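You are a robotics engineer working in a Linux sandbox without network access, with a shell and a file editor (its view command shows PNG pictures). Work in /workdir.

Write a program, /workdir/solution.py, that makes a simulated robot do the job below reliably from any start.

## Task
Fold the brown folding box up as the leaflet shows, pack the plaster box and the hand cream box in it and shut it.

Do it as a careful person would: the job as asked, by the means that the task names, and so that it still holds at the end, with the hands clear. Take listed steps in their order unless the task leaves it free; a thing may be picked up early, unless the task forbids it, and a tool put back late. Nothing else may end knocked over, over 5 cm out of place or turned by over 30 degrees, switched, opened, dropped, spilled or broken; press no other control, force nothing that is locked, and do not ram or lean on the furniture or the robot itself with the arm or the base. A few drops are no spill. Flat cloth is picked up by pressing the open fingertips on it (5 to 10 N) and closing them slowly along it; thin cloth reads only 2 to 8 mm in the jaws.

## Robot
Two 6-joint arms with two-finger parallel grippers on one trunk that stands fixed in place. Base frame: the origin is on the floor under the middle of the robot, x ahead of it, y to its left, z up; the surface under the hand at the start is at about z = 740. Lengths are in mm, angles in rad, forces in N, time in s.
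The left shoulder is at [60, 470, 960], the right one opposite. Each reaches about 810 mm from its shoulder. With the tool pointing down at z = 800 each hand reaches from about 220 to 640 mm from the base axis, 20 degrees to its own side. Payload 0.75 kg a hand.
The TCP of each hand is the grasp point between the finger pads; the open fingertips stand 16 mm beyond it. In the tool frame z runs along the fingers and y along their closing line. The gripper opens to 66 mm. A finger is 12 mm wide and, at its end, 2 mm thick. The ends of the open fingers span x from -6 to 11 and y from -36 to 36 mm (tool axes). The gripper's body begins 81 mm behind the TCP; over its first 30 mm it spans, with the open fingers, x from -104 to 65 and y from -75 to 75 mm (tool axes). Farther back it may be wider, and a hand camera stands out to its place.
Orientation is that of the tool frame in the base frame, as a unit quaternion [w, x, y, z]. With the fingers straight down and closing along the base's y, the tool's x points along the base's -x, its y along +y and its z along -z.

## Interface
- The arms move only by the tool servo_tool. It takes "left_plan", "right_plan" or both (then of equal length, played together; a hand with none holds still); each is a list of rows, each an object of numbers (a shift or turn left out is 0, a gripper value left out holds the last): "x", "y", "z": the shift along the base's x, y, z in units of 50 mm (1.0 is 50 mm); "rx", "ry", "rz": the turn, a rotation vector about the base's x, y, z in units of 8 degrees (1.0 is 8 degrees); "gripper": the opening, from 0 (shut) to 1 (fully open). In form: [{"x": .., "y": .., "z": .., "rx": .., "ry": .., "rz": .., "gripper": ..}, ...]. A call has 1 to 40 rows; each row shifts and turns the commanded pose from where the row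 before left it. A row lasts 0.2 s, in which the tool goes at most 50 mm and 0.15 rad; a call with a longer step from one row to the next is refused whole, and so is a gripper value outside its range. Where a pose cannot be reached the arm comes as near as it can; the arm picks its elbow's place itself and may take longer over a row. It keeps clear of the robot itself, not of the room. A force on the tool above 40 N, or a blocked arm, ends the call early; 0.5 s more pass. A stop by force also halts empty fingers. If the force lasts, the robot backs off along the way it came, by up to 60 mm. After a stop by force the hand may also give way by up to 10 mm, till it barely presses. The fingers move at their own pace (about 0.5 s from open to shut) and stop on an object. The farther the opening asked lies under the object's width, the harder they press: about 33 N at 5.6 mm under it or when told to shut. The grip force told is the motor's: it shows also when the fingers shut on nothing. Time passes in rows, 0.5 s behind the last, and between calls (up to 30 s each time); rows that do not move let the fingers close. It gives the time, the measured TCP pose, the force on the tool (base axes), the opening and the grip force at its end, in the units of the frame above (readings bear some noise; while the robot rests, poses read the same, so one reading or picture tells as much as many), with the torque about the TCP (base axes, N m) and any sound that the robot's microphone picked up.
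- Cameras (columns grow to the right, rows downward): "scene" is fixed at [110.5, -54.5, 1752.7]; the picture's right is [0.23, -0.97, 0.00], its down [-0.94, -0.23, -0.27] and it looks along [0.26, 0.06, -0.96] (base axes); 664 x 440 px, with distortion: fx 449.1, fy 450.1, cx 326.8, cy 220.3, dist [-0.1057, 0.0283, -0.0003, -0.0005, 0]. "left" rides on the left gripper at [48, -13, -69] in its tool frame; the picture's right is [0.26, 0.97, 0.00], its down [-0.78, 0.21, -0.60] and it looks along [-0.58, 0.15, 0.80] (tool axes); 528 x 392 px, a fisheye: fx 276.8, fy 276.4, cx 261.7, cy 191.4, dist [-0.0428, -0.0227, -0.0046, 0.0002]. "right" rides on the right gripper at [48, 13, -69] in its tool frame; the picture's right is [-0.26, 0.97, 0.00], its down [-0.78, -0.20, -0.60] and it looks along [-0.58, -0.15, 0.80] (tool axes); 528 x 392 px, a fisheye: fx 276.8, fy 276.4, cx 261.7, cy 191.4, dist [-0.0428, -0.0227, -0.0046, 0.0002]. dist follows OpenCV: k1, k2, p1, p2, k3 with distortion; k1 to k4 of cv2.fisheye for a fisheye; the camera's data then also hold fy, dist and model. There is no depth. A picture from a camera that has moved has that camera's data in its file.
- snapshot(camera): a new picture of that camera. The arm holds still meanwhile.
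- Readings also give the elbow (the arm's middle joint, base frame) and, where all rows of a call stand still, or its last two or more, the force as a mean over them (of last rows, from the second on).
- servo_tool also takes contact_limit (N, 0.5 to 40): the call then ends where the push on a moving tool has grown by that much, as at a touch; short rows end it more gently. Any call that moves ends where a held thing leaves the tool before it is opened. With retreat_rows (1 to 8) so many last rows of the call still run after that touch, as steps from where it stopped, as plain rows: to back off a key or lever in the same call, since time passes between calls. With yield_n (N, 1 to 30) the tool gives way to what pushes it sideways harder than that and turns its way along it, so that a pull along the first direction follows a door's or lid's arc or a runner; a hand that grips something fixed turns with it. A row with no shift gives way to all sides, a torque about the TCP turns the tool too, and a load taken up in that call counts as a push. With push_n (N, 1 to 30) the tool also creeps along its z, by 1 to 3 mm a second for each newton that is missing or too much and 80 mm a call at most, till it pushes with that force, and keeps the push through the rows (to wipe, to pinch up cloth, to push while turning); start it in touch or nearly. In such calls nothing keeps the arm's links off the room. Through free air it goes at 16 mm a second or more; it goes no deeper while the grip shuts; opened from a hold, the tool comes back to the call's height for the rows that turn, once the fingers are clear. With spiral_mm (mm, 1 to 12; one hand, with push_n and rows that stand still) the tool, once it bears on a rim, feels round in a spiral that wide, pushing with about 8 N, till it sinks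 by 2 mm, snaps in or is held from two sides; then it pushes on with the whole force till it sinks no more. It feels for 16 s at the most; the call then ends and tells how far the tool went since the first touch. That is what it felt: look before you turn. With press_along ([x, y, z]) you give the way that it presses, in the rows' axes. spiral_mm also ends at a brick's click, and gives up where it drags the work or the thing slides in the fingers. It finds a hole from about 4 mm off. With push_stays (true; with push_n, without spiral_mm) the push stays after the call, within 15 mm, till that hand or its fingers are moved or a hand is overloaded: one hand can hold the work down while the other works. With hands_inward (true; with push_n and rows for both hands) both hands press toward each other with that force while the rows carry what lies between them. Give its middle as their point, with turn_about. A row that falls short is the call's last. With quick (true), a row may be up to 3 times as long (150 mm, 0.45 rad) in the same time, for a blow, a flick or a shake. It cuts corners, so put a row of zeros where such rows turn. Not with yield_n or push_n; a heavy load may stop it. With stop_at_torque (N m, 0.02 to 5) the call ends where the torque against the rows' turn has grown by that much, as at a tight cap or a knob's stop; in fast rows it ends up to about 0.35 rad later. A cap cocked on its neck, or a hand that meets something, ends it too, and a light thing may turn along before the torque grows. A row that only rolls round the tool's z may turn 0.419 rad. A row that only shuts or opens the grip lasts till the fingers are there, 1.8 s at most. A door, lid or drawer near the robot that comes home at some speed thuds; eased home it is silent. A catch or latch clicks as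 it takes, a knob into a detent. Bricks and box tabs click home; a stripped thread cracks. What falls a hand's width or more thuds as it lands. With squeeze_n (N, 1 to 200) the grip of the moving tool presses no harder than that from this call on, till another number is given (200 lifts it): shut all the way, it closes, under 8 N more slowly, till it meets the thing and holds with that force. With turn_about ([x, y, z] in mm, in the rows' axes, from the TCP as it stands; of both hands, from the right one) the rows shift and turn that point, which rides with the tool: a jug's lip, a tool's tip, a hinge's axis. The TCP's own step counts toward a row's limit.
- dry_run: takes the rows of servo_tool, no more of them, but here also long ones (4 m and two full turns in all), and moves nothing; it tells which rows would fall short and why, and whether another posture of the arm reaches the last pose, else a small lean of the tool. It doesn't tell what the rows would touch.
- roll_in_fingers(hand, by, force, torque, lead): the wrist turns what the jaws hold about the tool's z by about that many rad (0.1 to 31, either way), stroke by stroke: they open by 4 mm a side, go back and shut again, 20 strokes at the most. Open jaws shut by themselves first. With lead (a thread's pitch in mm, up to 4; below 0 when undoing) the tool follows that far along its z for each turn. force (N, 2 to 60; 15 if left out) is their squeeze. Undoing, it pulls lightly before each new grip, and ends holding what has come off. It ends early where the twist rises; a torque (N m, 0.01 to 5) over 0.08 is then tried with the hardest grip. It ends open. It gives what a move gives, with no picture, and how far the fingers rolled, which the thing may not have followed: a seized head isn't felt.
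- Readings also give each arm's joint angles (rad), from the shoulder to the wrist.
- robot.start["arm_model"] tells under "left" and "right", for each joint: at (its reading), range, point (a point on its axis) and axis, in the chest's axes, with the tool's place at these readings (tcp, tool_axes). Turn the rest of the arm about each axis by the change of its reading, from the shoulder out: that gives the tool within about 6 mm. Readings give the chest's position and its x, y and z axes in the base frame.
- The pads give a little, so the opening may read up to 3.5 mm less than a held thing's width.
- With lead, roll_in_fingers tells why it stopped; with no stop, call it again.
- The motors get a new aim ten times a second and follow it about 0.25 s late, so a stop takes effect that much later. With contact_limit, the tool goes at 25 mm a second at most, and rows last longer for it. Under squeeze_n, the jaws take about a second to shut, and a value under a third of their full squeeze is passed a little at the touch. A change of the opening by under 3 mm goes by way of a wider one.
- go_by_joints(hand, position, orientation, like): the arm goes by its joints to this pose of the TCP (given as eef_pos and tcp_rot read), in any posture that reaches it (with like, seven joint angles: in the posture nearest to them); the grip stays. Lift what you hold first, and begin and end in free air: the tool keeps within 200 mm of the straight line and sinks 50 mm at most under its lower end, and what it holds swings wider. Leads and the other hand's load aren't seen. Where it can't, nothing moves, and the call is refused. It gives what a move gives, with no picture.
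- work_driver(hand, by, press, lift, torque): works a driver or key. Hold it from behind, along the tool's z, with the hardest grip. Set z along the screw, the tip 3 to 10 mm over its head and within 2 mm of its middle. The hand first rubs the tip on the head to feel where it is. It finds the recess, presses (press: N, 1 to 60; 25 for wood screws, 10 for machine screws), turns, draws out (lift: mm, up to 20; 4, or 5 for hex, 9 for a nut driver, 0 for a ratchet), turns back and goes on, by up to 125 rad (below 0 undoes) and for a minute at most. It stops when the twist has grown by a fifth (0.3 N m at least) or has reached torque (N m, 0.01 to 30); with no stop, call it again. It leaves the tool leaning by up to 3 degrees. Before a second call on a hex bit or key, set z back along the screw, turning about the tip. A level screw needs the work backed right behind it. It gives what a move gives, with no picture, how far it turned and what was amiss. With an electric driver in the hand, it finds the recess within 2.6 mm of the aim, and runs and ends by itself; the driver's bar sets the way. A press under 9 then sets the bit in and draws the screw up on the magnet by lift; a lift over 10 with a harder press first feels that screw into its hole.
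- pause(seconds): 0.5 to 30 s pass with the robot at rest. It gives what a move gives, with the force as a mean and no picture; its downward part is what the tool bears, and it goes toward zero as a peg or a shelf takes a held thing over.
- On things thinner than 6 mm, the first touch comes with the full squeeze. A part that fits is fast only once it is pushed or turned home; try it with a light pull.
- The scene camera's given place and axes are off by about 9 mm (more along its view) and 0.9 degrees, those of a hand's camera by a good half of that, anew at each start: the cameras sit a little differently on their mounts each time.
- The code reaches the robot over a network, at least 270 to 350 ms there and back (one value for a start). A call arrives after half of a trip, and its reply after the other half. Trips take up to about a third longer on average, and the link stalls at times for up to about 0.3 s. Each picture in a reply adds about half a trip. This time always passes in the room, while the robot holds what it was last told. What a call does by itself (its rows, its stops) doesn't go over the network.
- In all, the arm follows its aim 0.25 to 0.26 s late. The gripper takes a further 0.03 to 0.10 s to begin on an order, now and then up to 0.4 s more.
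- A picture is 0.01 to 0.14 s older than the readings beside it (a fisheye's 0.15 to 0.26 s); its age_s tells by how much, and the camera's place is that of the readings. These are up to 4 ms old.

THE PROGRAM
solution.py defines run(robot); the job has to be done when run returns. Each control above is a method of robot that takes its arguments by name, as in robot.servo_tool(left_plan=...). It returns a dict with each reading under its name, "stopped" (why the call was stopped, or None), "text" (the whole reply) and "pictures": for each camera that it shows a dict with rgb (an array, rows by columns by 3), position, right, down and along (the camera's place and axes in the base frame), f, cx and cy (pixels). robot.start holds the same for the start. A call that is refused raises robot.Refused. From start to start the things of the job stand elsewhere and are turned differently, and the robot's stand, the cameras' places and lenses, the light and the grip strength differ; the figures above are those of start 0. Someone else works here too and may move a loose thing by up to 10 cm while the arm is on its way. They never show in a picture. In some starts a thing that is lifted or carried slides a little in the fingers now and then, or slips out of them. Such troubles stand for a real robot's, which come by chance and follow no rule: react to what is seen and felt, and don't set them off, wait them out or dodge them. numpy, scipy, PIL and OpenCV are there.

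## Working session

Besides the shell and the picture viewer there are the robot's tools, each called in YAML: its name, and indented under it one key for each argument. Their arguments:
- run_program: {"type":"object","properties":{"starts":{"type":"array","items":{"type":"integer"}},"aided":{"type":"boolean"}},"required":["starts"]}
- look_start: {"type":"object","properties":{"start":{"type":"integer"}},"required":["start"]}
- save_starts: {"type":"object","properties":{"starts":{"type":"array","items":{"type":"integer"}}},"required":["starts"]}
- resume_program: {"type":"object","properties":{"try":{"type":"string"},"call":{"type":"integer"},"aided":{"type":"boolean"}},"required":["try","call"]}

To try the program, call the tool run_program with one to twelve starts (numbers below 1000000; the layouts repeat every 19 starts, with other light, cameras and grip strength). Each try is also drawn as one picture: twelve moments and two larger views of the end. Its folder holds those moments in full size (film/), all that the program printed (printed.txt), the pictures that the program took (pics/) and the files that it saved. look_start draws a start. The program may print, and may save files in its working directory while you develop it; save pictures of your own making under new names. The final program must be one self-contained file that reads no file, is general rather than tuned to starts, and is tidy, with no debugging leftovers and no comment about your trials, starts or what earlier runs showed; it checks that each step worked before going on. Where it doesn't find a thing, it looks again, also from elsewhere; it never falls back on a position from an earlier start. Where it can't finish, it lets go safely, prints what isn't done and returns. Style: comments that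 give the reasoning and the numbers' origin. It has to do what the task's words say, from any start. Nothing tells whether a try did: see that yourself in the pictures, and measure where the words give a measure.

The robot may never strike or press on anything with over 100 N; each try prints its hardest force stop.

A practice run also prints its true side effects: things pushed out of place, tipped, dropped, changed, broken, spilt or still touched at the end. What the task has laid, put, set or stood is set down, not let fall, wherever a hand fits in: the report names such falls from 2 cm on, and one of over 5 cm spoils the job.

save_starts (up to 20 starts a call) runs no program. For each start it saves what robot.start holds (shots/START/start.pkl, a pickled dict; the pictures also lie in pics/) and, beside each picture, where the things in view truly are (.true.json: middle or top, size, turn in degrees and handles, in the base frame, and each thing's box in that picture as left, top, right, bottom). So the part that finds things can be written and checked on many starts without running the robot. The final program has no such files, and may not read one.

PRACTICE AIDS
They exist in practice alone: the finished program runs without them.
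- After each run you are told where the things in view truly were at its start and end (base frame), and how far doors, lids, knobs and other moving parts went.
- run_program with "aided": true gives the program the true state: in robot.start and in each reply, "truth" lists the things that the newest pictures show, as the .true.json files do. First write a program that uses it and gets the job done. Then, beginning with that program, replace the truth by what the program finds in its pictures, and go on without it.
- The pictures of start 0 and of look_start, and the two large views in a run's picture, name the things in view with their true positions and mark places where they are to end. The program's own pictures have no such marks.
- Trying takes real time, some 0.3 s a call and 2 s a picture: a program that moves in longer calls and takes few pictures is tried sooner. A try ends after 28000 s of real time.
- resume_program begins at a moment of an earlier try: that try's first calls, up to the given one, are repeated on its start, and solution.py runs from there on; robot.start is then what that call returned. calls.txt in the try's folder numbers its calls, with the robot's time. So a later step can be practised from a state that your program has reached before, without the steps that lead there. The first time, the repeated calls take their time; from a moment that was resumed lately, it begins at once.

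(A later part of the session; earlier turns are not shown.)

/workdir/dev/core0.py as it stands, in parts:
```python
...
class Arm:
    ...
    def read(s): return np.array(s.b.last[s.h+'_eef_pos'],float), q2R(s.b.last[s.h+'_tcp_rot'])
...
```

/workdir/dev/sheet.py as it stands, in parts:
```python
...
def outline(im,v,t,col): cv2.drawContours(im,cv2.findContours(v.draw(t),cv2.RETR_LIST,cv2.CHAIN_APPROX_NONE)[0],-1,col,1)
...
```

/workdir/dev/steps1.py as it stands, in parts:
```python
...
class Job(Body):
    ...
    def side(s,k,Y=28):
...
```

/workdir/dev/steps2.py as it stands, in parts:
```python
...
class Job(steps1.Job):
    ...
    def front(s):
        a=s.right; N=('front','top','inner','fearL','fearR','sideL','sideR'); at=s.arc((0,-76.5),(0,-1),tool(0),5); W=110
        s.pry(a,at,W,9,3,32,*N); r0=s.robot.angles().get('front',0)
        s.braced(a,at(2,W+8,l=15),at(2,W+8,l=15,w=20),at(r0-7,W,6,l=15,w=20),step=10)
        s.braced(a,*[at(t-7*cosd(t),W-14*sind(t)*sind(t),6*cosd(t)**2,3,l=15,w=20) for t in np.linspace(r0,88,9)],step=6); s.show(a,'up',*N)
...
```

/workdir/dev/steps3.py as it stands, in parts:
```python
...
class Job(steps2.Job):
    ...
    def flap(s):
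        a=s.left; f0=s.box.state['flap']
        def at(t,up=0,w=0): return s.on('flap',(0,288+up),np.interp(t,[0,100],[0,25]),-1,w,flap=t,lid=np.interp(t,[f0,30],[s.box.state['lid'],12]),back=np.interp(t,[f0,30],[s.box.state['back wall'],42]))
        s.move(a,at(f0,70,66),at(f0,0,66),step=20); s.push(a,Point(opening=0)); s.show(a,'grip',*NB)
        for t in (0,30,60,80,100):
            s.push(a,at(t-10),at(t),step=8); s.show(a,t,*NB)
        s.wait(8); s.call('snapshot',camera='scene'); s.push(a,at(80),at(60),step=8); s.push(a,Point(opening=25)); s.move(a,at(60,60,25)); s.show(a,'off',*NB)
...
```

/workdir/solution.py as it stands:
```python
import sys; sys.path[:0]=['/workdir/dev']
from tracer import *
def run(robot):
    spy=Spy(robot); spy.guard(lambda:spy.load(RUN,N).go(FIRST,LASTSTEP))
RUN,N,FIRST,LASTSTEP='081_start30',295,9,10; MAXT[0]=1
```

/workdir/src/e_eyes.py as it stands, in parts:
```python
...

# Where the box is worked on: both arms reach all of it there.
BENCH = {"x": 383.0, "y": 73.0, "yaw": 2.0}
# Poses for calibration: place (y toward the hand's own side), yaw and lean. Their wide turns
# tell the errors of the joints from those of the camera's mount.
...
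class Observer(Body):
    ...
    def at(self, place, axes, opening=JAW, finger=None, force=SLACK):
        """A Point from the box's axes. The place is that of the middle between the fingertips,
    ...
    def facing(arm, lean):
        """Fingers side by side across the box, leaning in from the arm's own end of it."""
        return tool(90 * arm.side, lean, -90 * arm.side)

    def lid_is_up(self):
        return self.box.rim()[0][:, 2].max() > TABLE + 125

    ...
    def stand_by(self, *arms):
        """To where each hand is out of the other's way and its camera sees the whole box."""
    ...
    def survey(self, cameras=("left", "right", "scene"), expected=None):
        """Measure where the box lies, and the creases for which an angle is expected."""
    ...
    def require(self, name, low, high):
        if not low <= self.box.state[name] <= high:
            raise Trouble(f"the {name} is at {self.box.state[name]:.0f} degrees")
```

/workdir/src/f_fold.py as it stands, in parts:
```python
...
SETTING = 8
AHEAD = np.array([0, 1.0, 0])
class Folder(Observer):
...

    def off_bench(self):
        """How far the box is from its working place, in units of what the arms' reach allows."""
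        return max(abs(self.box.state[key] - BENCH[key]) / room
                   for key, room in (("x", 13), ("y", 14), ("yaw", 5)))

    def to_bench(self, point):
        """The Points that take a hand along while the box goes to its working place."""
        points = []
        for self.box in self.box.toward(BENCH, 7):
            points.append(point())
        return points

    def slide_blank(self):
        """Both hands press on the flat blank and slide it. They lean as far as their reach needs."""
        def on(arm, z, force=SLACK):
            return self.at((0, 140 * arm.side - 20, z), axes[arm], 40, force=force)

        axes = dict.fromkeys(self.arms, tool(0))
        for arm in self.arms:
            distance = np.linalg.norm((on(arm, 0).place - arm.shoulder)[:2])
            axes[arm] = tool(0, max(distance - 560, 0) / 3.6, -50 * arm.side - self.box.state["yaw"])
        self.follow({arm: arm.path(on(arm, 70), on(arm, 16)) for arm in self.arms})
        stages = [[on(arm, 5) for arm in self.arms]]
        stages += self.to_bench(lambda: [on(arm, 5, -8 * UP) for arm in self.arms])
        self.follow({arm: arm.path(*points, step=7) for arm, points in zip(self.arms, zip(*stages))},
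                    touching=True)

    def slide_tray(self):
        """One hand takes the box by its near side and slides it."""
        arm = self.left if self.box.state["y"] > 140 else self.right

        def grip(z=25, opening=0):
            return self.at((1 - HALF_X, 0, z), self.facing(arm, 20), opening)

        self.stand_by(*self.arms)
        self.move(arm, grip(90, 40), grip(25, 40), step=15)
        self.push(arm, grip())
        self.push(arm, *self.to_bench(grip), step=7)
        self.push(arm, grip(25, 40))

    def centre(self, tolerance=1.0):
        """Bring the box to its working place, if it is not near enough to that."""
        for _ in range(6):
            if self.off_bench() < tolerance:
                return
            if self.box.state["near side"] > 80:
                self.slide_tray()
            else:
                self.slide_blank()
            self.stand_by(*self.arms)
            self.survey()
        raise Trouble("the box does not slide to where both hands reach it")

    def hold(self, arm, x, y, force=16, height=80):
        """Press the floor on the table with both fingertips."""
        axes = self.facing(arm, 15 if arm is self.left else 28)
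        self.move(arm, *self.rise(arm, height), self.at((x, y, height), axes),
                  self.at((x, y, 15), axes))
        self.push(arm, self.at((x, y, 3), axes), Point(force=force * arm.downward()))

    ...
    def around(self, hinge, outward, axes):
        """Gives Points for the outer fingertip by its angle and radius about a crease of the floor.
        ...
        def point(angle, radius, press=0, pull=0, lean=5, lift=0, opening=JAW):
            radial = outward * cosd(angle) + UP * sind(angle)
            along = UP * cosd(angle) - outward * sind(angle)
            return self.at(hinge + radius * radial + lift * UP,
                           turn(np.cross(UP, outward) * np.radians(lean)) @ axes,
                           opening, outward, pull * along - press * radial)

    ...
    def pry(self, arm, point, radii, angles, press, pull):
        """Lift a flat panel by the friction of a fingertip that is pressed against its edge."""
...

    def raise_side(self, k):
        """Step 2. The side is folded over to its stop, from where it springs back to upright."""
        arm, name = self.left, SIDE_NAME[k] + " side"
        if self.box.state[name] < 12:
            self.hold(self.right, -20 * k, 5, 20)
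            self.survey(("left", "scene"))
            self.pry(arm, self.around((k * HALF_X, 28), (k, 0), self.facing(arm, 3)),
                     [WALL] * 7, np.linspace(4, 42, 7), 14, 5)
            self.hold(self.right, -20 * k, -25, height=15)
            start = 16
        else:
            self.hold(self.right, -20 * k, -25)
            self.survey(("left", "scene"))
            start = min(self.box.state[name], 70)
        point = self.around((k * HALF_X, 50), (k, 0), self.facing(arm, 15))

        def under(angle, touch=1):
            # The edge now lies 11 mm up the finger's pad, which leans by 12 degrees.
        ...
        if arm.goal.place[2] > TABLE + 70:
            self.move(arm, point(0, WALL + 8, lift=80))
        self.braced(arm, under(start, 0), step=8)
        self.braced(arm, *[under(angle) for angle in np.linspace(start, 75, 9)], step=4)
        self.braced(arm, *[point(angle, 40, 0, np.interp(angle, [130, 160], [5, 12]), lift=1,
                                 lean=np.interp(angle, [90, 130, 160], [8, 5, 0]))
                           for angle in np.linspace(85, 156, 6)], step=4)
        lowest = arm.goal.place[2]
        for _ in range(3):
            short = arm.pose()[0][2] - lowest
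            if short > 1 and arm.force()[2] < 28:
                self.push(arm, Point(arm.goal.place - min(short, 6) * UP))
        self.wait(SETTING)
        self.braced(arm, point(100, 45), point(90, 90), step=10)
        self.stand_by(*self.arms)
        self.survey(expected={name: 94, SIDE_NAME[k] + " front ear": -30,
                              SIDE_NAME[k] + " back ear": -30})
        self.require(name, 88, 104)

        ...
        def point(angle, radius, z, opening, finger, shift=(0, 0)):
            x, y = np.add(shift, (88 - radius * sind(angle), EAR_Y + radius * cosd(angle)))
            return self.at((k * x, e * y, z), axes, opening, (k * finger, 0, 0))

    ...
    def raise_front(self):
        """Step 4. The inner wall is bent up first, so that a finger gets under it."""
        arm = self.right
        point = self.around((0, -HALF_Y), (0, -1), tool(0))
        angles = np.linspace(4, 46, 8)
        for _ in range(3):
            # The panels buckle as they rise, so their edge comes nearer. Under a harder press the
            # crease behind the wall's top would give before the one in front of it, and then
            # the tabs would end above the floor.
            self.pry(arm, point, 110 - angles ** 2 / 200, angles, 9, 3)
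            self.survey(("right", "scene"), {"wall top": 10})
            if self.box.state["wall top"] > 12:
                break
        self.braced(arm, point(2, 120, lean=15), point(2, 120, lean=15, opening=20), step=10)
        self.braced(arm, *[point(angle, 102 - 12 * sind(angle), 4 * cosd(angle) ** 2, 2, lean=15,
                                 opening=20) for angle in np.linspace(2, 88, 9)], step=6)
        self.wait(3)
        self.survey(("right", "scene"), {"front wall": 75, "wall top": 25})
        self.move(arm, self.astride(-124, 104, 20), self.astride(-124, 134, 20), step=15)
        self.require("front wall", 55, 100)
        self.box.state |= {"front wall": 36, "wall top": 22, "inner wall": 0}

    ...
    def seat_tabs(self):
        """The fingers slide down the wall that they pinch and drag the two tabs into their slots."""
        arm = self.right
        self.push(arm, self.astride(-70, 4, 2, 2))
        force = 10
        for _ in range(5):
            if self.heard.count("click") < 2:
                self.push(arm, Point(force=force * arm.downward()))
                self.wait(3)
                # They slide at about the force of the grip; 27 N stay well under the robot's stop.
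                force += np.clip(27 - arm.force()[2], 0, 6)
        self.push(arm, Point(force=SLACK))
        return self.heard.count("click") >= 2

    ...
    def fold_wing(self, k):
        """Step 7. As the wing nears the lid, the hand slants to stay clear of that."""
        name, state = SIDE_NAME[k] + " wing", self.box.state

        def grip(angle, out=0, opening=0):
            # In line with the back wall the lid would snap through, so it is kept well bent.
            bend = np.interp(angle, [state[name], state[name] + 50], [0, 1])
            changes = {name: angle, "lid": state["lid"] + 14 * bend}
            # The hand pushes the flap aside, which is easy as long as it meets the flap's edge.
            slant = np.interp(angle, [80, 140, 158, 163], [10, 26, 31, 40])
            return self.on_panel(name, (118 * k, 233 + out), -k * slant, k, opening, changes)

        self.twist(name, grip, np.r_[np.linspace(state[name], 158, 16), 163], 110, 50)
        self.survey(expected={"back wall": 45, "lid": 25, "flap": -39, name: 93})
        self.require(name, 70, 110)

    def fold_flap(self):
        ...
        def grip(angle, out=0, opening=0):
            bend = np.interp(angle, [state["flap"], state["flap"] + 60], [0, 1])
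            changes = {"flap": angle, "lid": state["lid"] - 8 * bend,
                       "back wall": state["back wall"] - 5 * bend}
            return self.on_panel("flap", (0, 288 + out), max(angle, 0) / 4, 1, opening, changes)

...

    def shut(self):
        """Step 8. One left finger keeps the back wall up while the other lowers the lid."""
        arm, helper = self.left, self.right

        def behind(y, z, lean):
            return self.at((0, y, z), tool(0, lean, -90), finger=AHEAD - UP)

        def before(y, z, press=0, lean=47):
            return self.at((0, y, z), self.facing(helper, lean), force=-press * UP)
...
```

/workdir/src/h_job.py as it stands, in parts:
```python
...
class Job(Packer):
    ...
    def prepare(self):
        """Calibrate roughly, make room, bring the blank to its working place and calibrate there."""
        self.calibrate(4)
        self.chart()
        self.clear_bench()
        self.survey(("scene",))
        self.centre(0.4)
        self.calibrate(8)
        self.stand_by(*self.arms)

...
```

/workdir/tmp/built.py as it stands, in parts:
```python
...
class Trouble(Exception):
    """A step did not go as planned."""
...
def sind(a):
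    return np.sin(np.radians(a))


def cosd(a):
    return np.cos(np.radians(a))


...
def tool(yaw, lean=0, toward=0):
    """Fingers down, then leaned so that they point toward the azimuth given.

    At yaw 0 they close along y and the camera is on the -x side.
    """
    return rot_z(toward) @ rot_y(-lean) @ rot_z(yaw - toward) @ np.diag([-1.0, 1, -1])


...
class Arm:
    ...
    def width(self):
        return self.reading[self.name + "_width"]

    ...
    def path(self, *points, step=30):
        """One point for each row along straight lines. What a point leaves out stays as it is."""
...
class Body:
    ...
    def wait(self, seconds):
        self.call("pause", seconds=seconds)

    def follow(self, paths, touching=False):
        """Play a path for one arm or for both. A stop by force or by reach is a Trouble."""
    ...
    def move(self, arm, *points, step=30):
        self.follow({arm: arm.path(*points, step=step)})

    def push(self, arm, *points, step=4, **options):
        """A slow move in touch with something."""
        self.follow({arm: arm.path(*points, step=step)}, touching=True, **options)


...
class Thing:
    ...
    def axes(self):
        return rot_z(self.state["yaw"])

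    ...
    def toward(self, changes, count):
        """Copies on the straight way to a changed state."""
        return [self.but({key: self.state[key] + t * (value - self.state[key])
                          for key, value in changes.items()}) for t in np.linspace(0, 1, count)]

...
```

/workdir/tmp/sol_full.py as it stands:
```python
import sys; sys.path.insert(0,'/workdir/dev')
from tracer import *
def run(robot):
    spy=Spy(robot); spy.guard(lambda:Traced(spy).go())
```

```bash
cd /workdir; python3 - <<'E'
p='src/f_fold.py'; s=open(p).read()
def rep(a,b):
    global s
    assert s.count(a)==1,(s.count(a),a)
    s=s.replace(a,b)
rep('''    def off_bench(self):
        """How far the box is from its working place, in units of what the arms' reach allows."""
        return max(abs(self.box.state[key] - BENCH[key]) / room
                   for key, room in (("x", 13), ("y", 14), ("yaw", 5)))

    def to_bench(self, point):
        """The Points that take a hand along while the box goes to its working place."""
        points = []
        for self.box in self.box.toward(BENCH, 7):
            points.append(point())
        return points

    def slide_blank(self):''','''    def along_with_box(self, goal, point):
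        """The Points that take a hand along while the box goes to a new place."""
        points = []
        for self.box in self.box.toward(goal, 7):
            points.append(point())
        return points

    def slide_blank(self, goal):''')
rep("stages += self.to_bench(lambda:","stages += self.along_with_box(goal, lambda:")
rep("def slide_tray(self):","def slide_tray(self, goal):")
rep("*self.to_bench(grip)","*self.along_with_box(goal, grip)")
rep('''    def centre(self, tolerance=1.0):
        """Bring the box to its working place, if it is not near enough to that."""
        for _ in range(6):
            if self.off_bench() < tolerance:
                return
            if self.box.state["near side"] > 80:
                self.slide_tray()
            else:
                self.slide_blank()
''','''    def centre(self, share=1.0, x=BENCH["x"]):
        """Bring the box to its working place, to within this share of the leeway."""
        goal = BENCH | {"x": x}
        for _ in range(6):
            if all(abs(self.box.state[key] - goal[key]) < share * LEEWAY[key] for key in goal):
                return
            if self.box.state["near side"] > 80:
                self.slide_tray(goal)
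            else:
                self.slide_blank(goal)
''')
rep('''    def raise_side(self, k):
        """Step 2. The side is folded over to its stop, from where it springs back to upright."""
        arm, name = self.left, SIDE_NAME[k] + " side"
        if self.box.state[name] < 12:
            self.hold(self.right, -20 * k, 5, 20)
            self.survey(("left", "scene"))
            self.pry(arm, self.around((k * HALF_X, 28), (k, 0), self.facing(arm, 3)),
                     [WALL] * 7, np.linspace(4, 42, 7), 14, 5)
            self.hold(self.right, -20 * k, -25, height=15)
''','''    def loosen_side(self, k):
        """Bend a flat side up, so that a finger gets under it."""
        arm, name = self.left, SIDE_NAME[k] + " side"
        for _ in range(3):
            self.hold(self.right, -20 * k, 5, 20)
            self.survey(("left", "scene"))
            self.pry(arm, self.around((k * HALF_X, 28), (k, 0), self.facing(arm, 3)),
                     [WALL] * 7, np.linspace(4, 42, 7), 14, 5)
            self.survey(("left", "scene"), {name: 18})
            if self.box.state[name] > 8:
                return
            if k < 0:
                # The finger may have caught the table's edge instead of the card's.
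                self.stand_by(*self.arms)
                self.centre(0.4, BENCH["x"] + 16)
        raise Trouble(f"the fingertip slips off the {name}")

    def raise_side(self, k):
        """Step 2. The side is folded over to its stop, from where it springs back to upright."""
        arm, name = self.left, SIDE_NAME[k] + " side"
        if self.box.state[name] < 12:
            self.loosen_side(k)
            self.hold(self.right, -20 * k, -25, height=15)
''')
rep('''        for _ in range(3):
            # The panels buckle''','''        for _ in range(5):
            # The panels buckle''')
rep('''            if self.box.state["wall top"] > 12:
                break
''','''            if self.box.state["wall top"] > 12:
                break
        else:
            raise Trouble("the fingertip slips off the inner wall")
''')
rep('''        self.wait(SETTING)
        rest = 0.61''','''        self.wait(SETTING)
        if arm.width() < 0.8:
            raise Trouble(f"the {name} has slipped out of the fingers")
        rest = 0.61''')
rep('''            bend = np.interp(angle, [state[name], state[name] + 50], [0, 1])
            changes = {name: angle, "lid": state["lid"] + 14 * bend}
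''','''            changes = {name: angle, "lid": np.interp(angle - state[name], [0, 50], [state["lid"], 41])}
''')
rep('''        self.require(name, 70, 110)
''','''        # Once a wing is half way in, it hardly shows in any outline.
        self.require(name, 60, 125)
''')
rep('''            bend = np.interp(angle, [state["flap"], state["flap"] + 60], [0, 1])
            changes = {"flap": angle, "lid": state["lid"] - 8 * bend,
                       "back wall": state["back wall"] - 5 * bend}
''','''            changes = {key: np.interp(angle - state["flap"], [0, 60], [state[key], bent])
                       for key, bent in (("back wall", 42), ("lid", 18))} | {"flap": angle}
''')
a=s.index('    def shut(self):')
s=s[:a]+'''    def before(self, y, z, press=0, lean=47):
        """A Point for the right hand as it reaches in low from the front."""
        return self.at((0, y, z), self.facing(self.right, lean), force=-press * UP)

    def tuck_flap(self):
        """One left finger keeps the back wall up while the other lowers the lid."""
        arm, helper, before = self.left, self.right, self.before

        def behind(y, z, lean):
            return self.at((0, y, z), tool(0, lean, -90), finger=AHEAD - UP)

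        # The right fingertips keep the box from sliding away.
        self.move(helper, before(-100, 70), before(-95, 38, lean=42), before(-83, 38, lean=42),
                  step=15)
        self.move(arm, behind(300, 200, 40), behind(225, 44, 55), step=20)
        self.push(arm, behind(95, 44, 55), step=8)
        self.push(arm, behind(80, 44, 45), behind(80, 44, 38), behind(80, 44, 32))
        self.box.state["back wall"] = 90
        self.survey(("right", "scene"), {"lid": 64, "flap": 56})
        self.require("lid", 55, 72)
        y, z = HALF_Y - LID * sind(self.box.state["lid"]), 54.5 + LID * cosd(self.box.state["lid"])
        arc = [before(y - 4 - 31 * sind(angle), z + 31 * cosd(angle))
               for angle in np.linspace(100, 183, 9)]
        self.move(helper, before(-115, 52), before(-115, z + 5), arc[0], step=20)
        # The flap has to point back at the hinge to pass behind the front wall.
        self.push(helper, *arc)
        self.follow({helper: helper.path(before(-62, 68), step=4),
                     arm: arm.path(behind(80, 43, 27), behind(80, 42, 23), step=1.5)}, touching=True)
        self.move(helper, before(-100, 75), step=10)
        self.survey(("right", "scene"), {"lid": 78, "flap": 96})
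        self.require("flap", 80, 130)
        self.push(arm, behind(80, 42, 18), behind(80, 42, 14))

    def shut(self):
        """Step 8. Pressed home, the lid is held by the friction of its wings and its flap."""
        arm, helper, before = self.left, self.right, self.before
        if self.lid_is_up():
            self.tuck_flap()
        self.move(helper, before(-90, 90), before(-58, 85))
        self.push(helper, before(-58, 58), before(-58, 58, 1.5))
        self.box.state |= {"back wall": 89, "lid": 92, "flap": 88}
        self.move(arm, Point(arm.goal.place + self.box.axes() @ (0, 30, 45)), step=10)
        self.wait(SETTING)
        self.stand_by(*self.arms)
        self.survey(expected={"lid": 92, "flap": 88})
        self.require("lid", 84, 99)
'''
open(p,'w').write(s)
p='src/e_eyes.py'; s=open(p).read()
rep('''# Where the box is worked on: both arms reach all of it there.
BENCH = {"x": 383.0, "y": 73.0, "yaw": 2.0}
''','''# Where the box is worked on, and how far it may lie from there: both arms reach all of it.
BENCH = {"x": 383.0, "y": 73.0, "yaw": 2.0}
LEEWAY = {"x": 13.0, "y": 14.0, "yaw": 5.0}
''')
open(p,'w').write(s)
p='src/h_job.py'; s=open(p).read()
rep('''        self.centre(0.4)
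''','''        # The first fingertip needs a strip of table beside the near side.
        self.centre(0.4, BENCH["x"] + 6)
''')
open(p,'w').write(s)
E
grep -h "see err.*lid" runs/079_*/log.txt runs/081_*/log.txt runs/082*/log.txt | grep -E "lid [5-9][0-9]/" | sed -E 's/.*(lid [^ ]+ flap [^ ]+).*/\1/' | sort | tr '\n' ';'
```

```text
lid 61/65~4 flap 59/55~4;lid 63/63~0 flap 55/56~3;lid 64/64~0 flap 53/56~6;lid 65/65~0 flap 56/54~1;lid 65/65~0 flap 57/54~7;lid 65/66~1 flap 51/54~7;lid 68/67~2 flap 58/54~4;lid 69/67~1 flap 18/55~7;lid 69/67~1 flap 8/55~10;lid 75/78~0 flap 122/95~7;lid 76/77~0 flap 117/96~6;lid 76/78~0 flap 104/95~4;lid 76/80~0 flap 112/94~5;lid 77/78~0 flap 106/97~4;lid 78/82~0 flap 111/93~6;lid 78/82~0 flap 113/93~6;lid 78/82~0 flap 117/93~7;lid 79/82~0 flap 116/93~8;lid 87/93~0 flap 90/86~10;lid 87/94~0 flap 91/86~10;lid 87/94~0 flap 91/86~10;lid 87/94~0 flap 91/86~10;lid 87/94~0 flap 91/86~10;lid 87/94~0 flap 92/86~10;lid 87/94~0 flap 92/86~10;lid 87/94~0 flap 92/86~10;lid 88/95~0 flap 91/85~10;
```

```bash
cd /workdir; sed -i 's/^        if self.lid_is_up():\n            self.tuck_flap//' src/f_fold.py; python3 - <<'E'
p='/workdir/src/f_fold.py'; s=open(p).read()
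a='''        if self.lid_is_up():
            self.tuck_flap()'''
assert a in s
open(p,'w').write(s.replace(a,'''        if self.box.state["lid"] < 75:
            self.tuck_flap()'''))
E
cp tmp/sol_full.py solution.py
```

```text
(no output)
```

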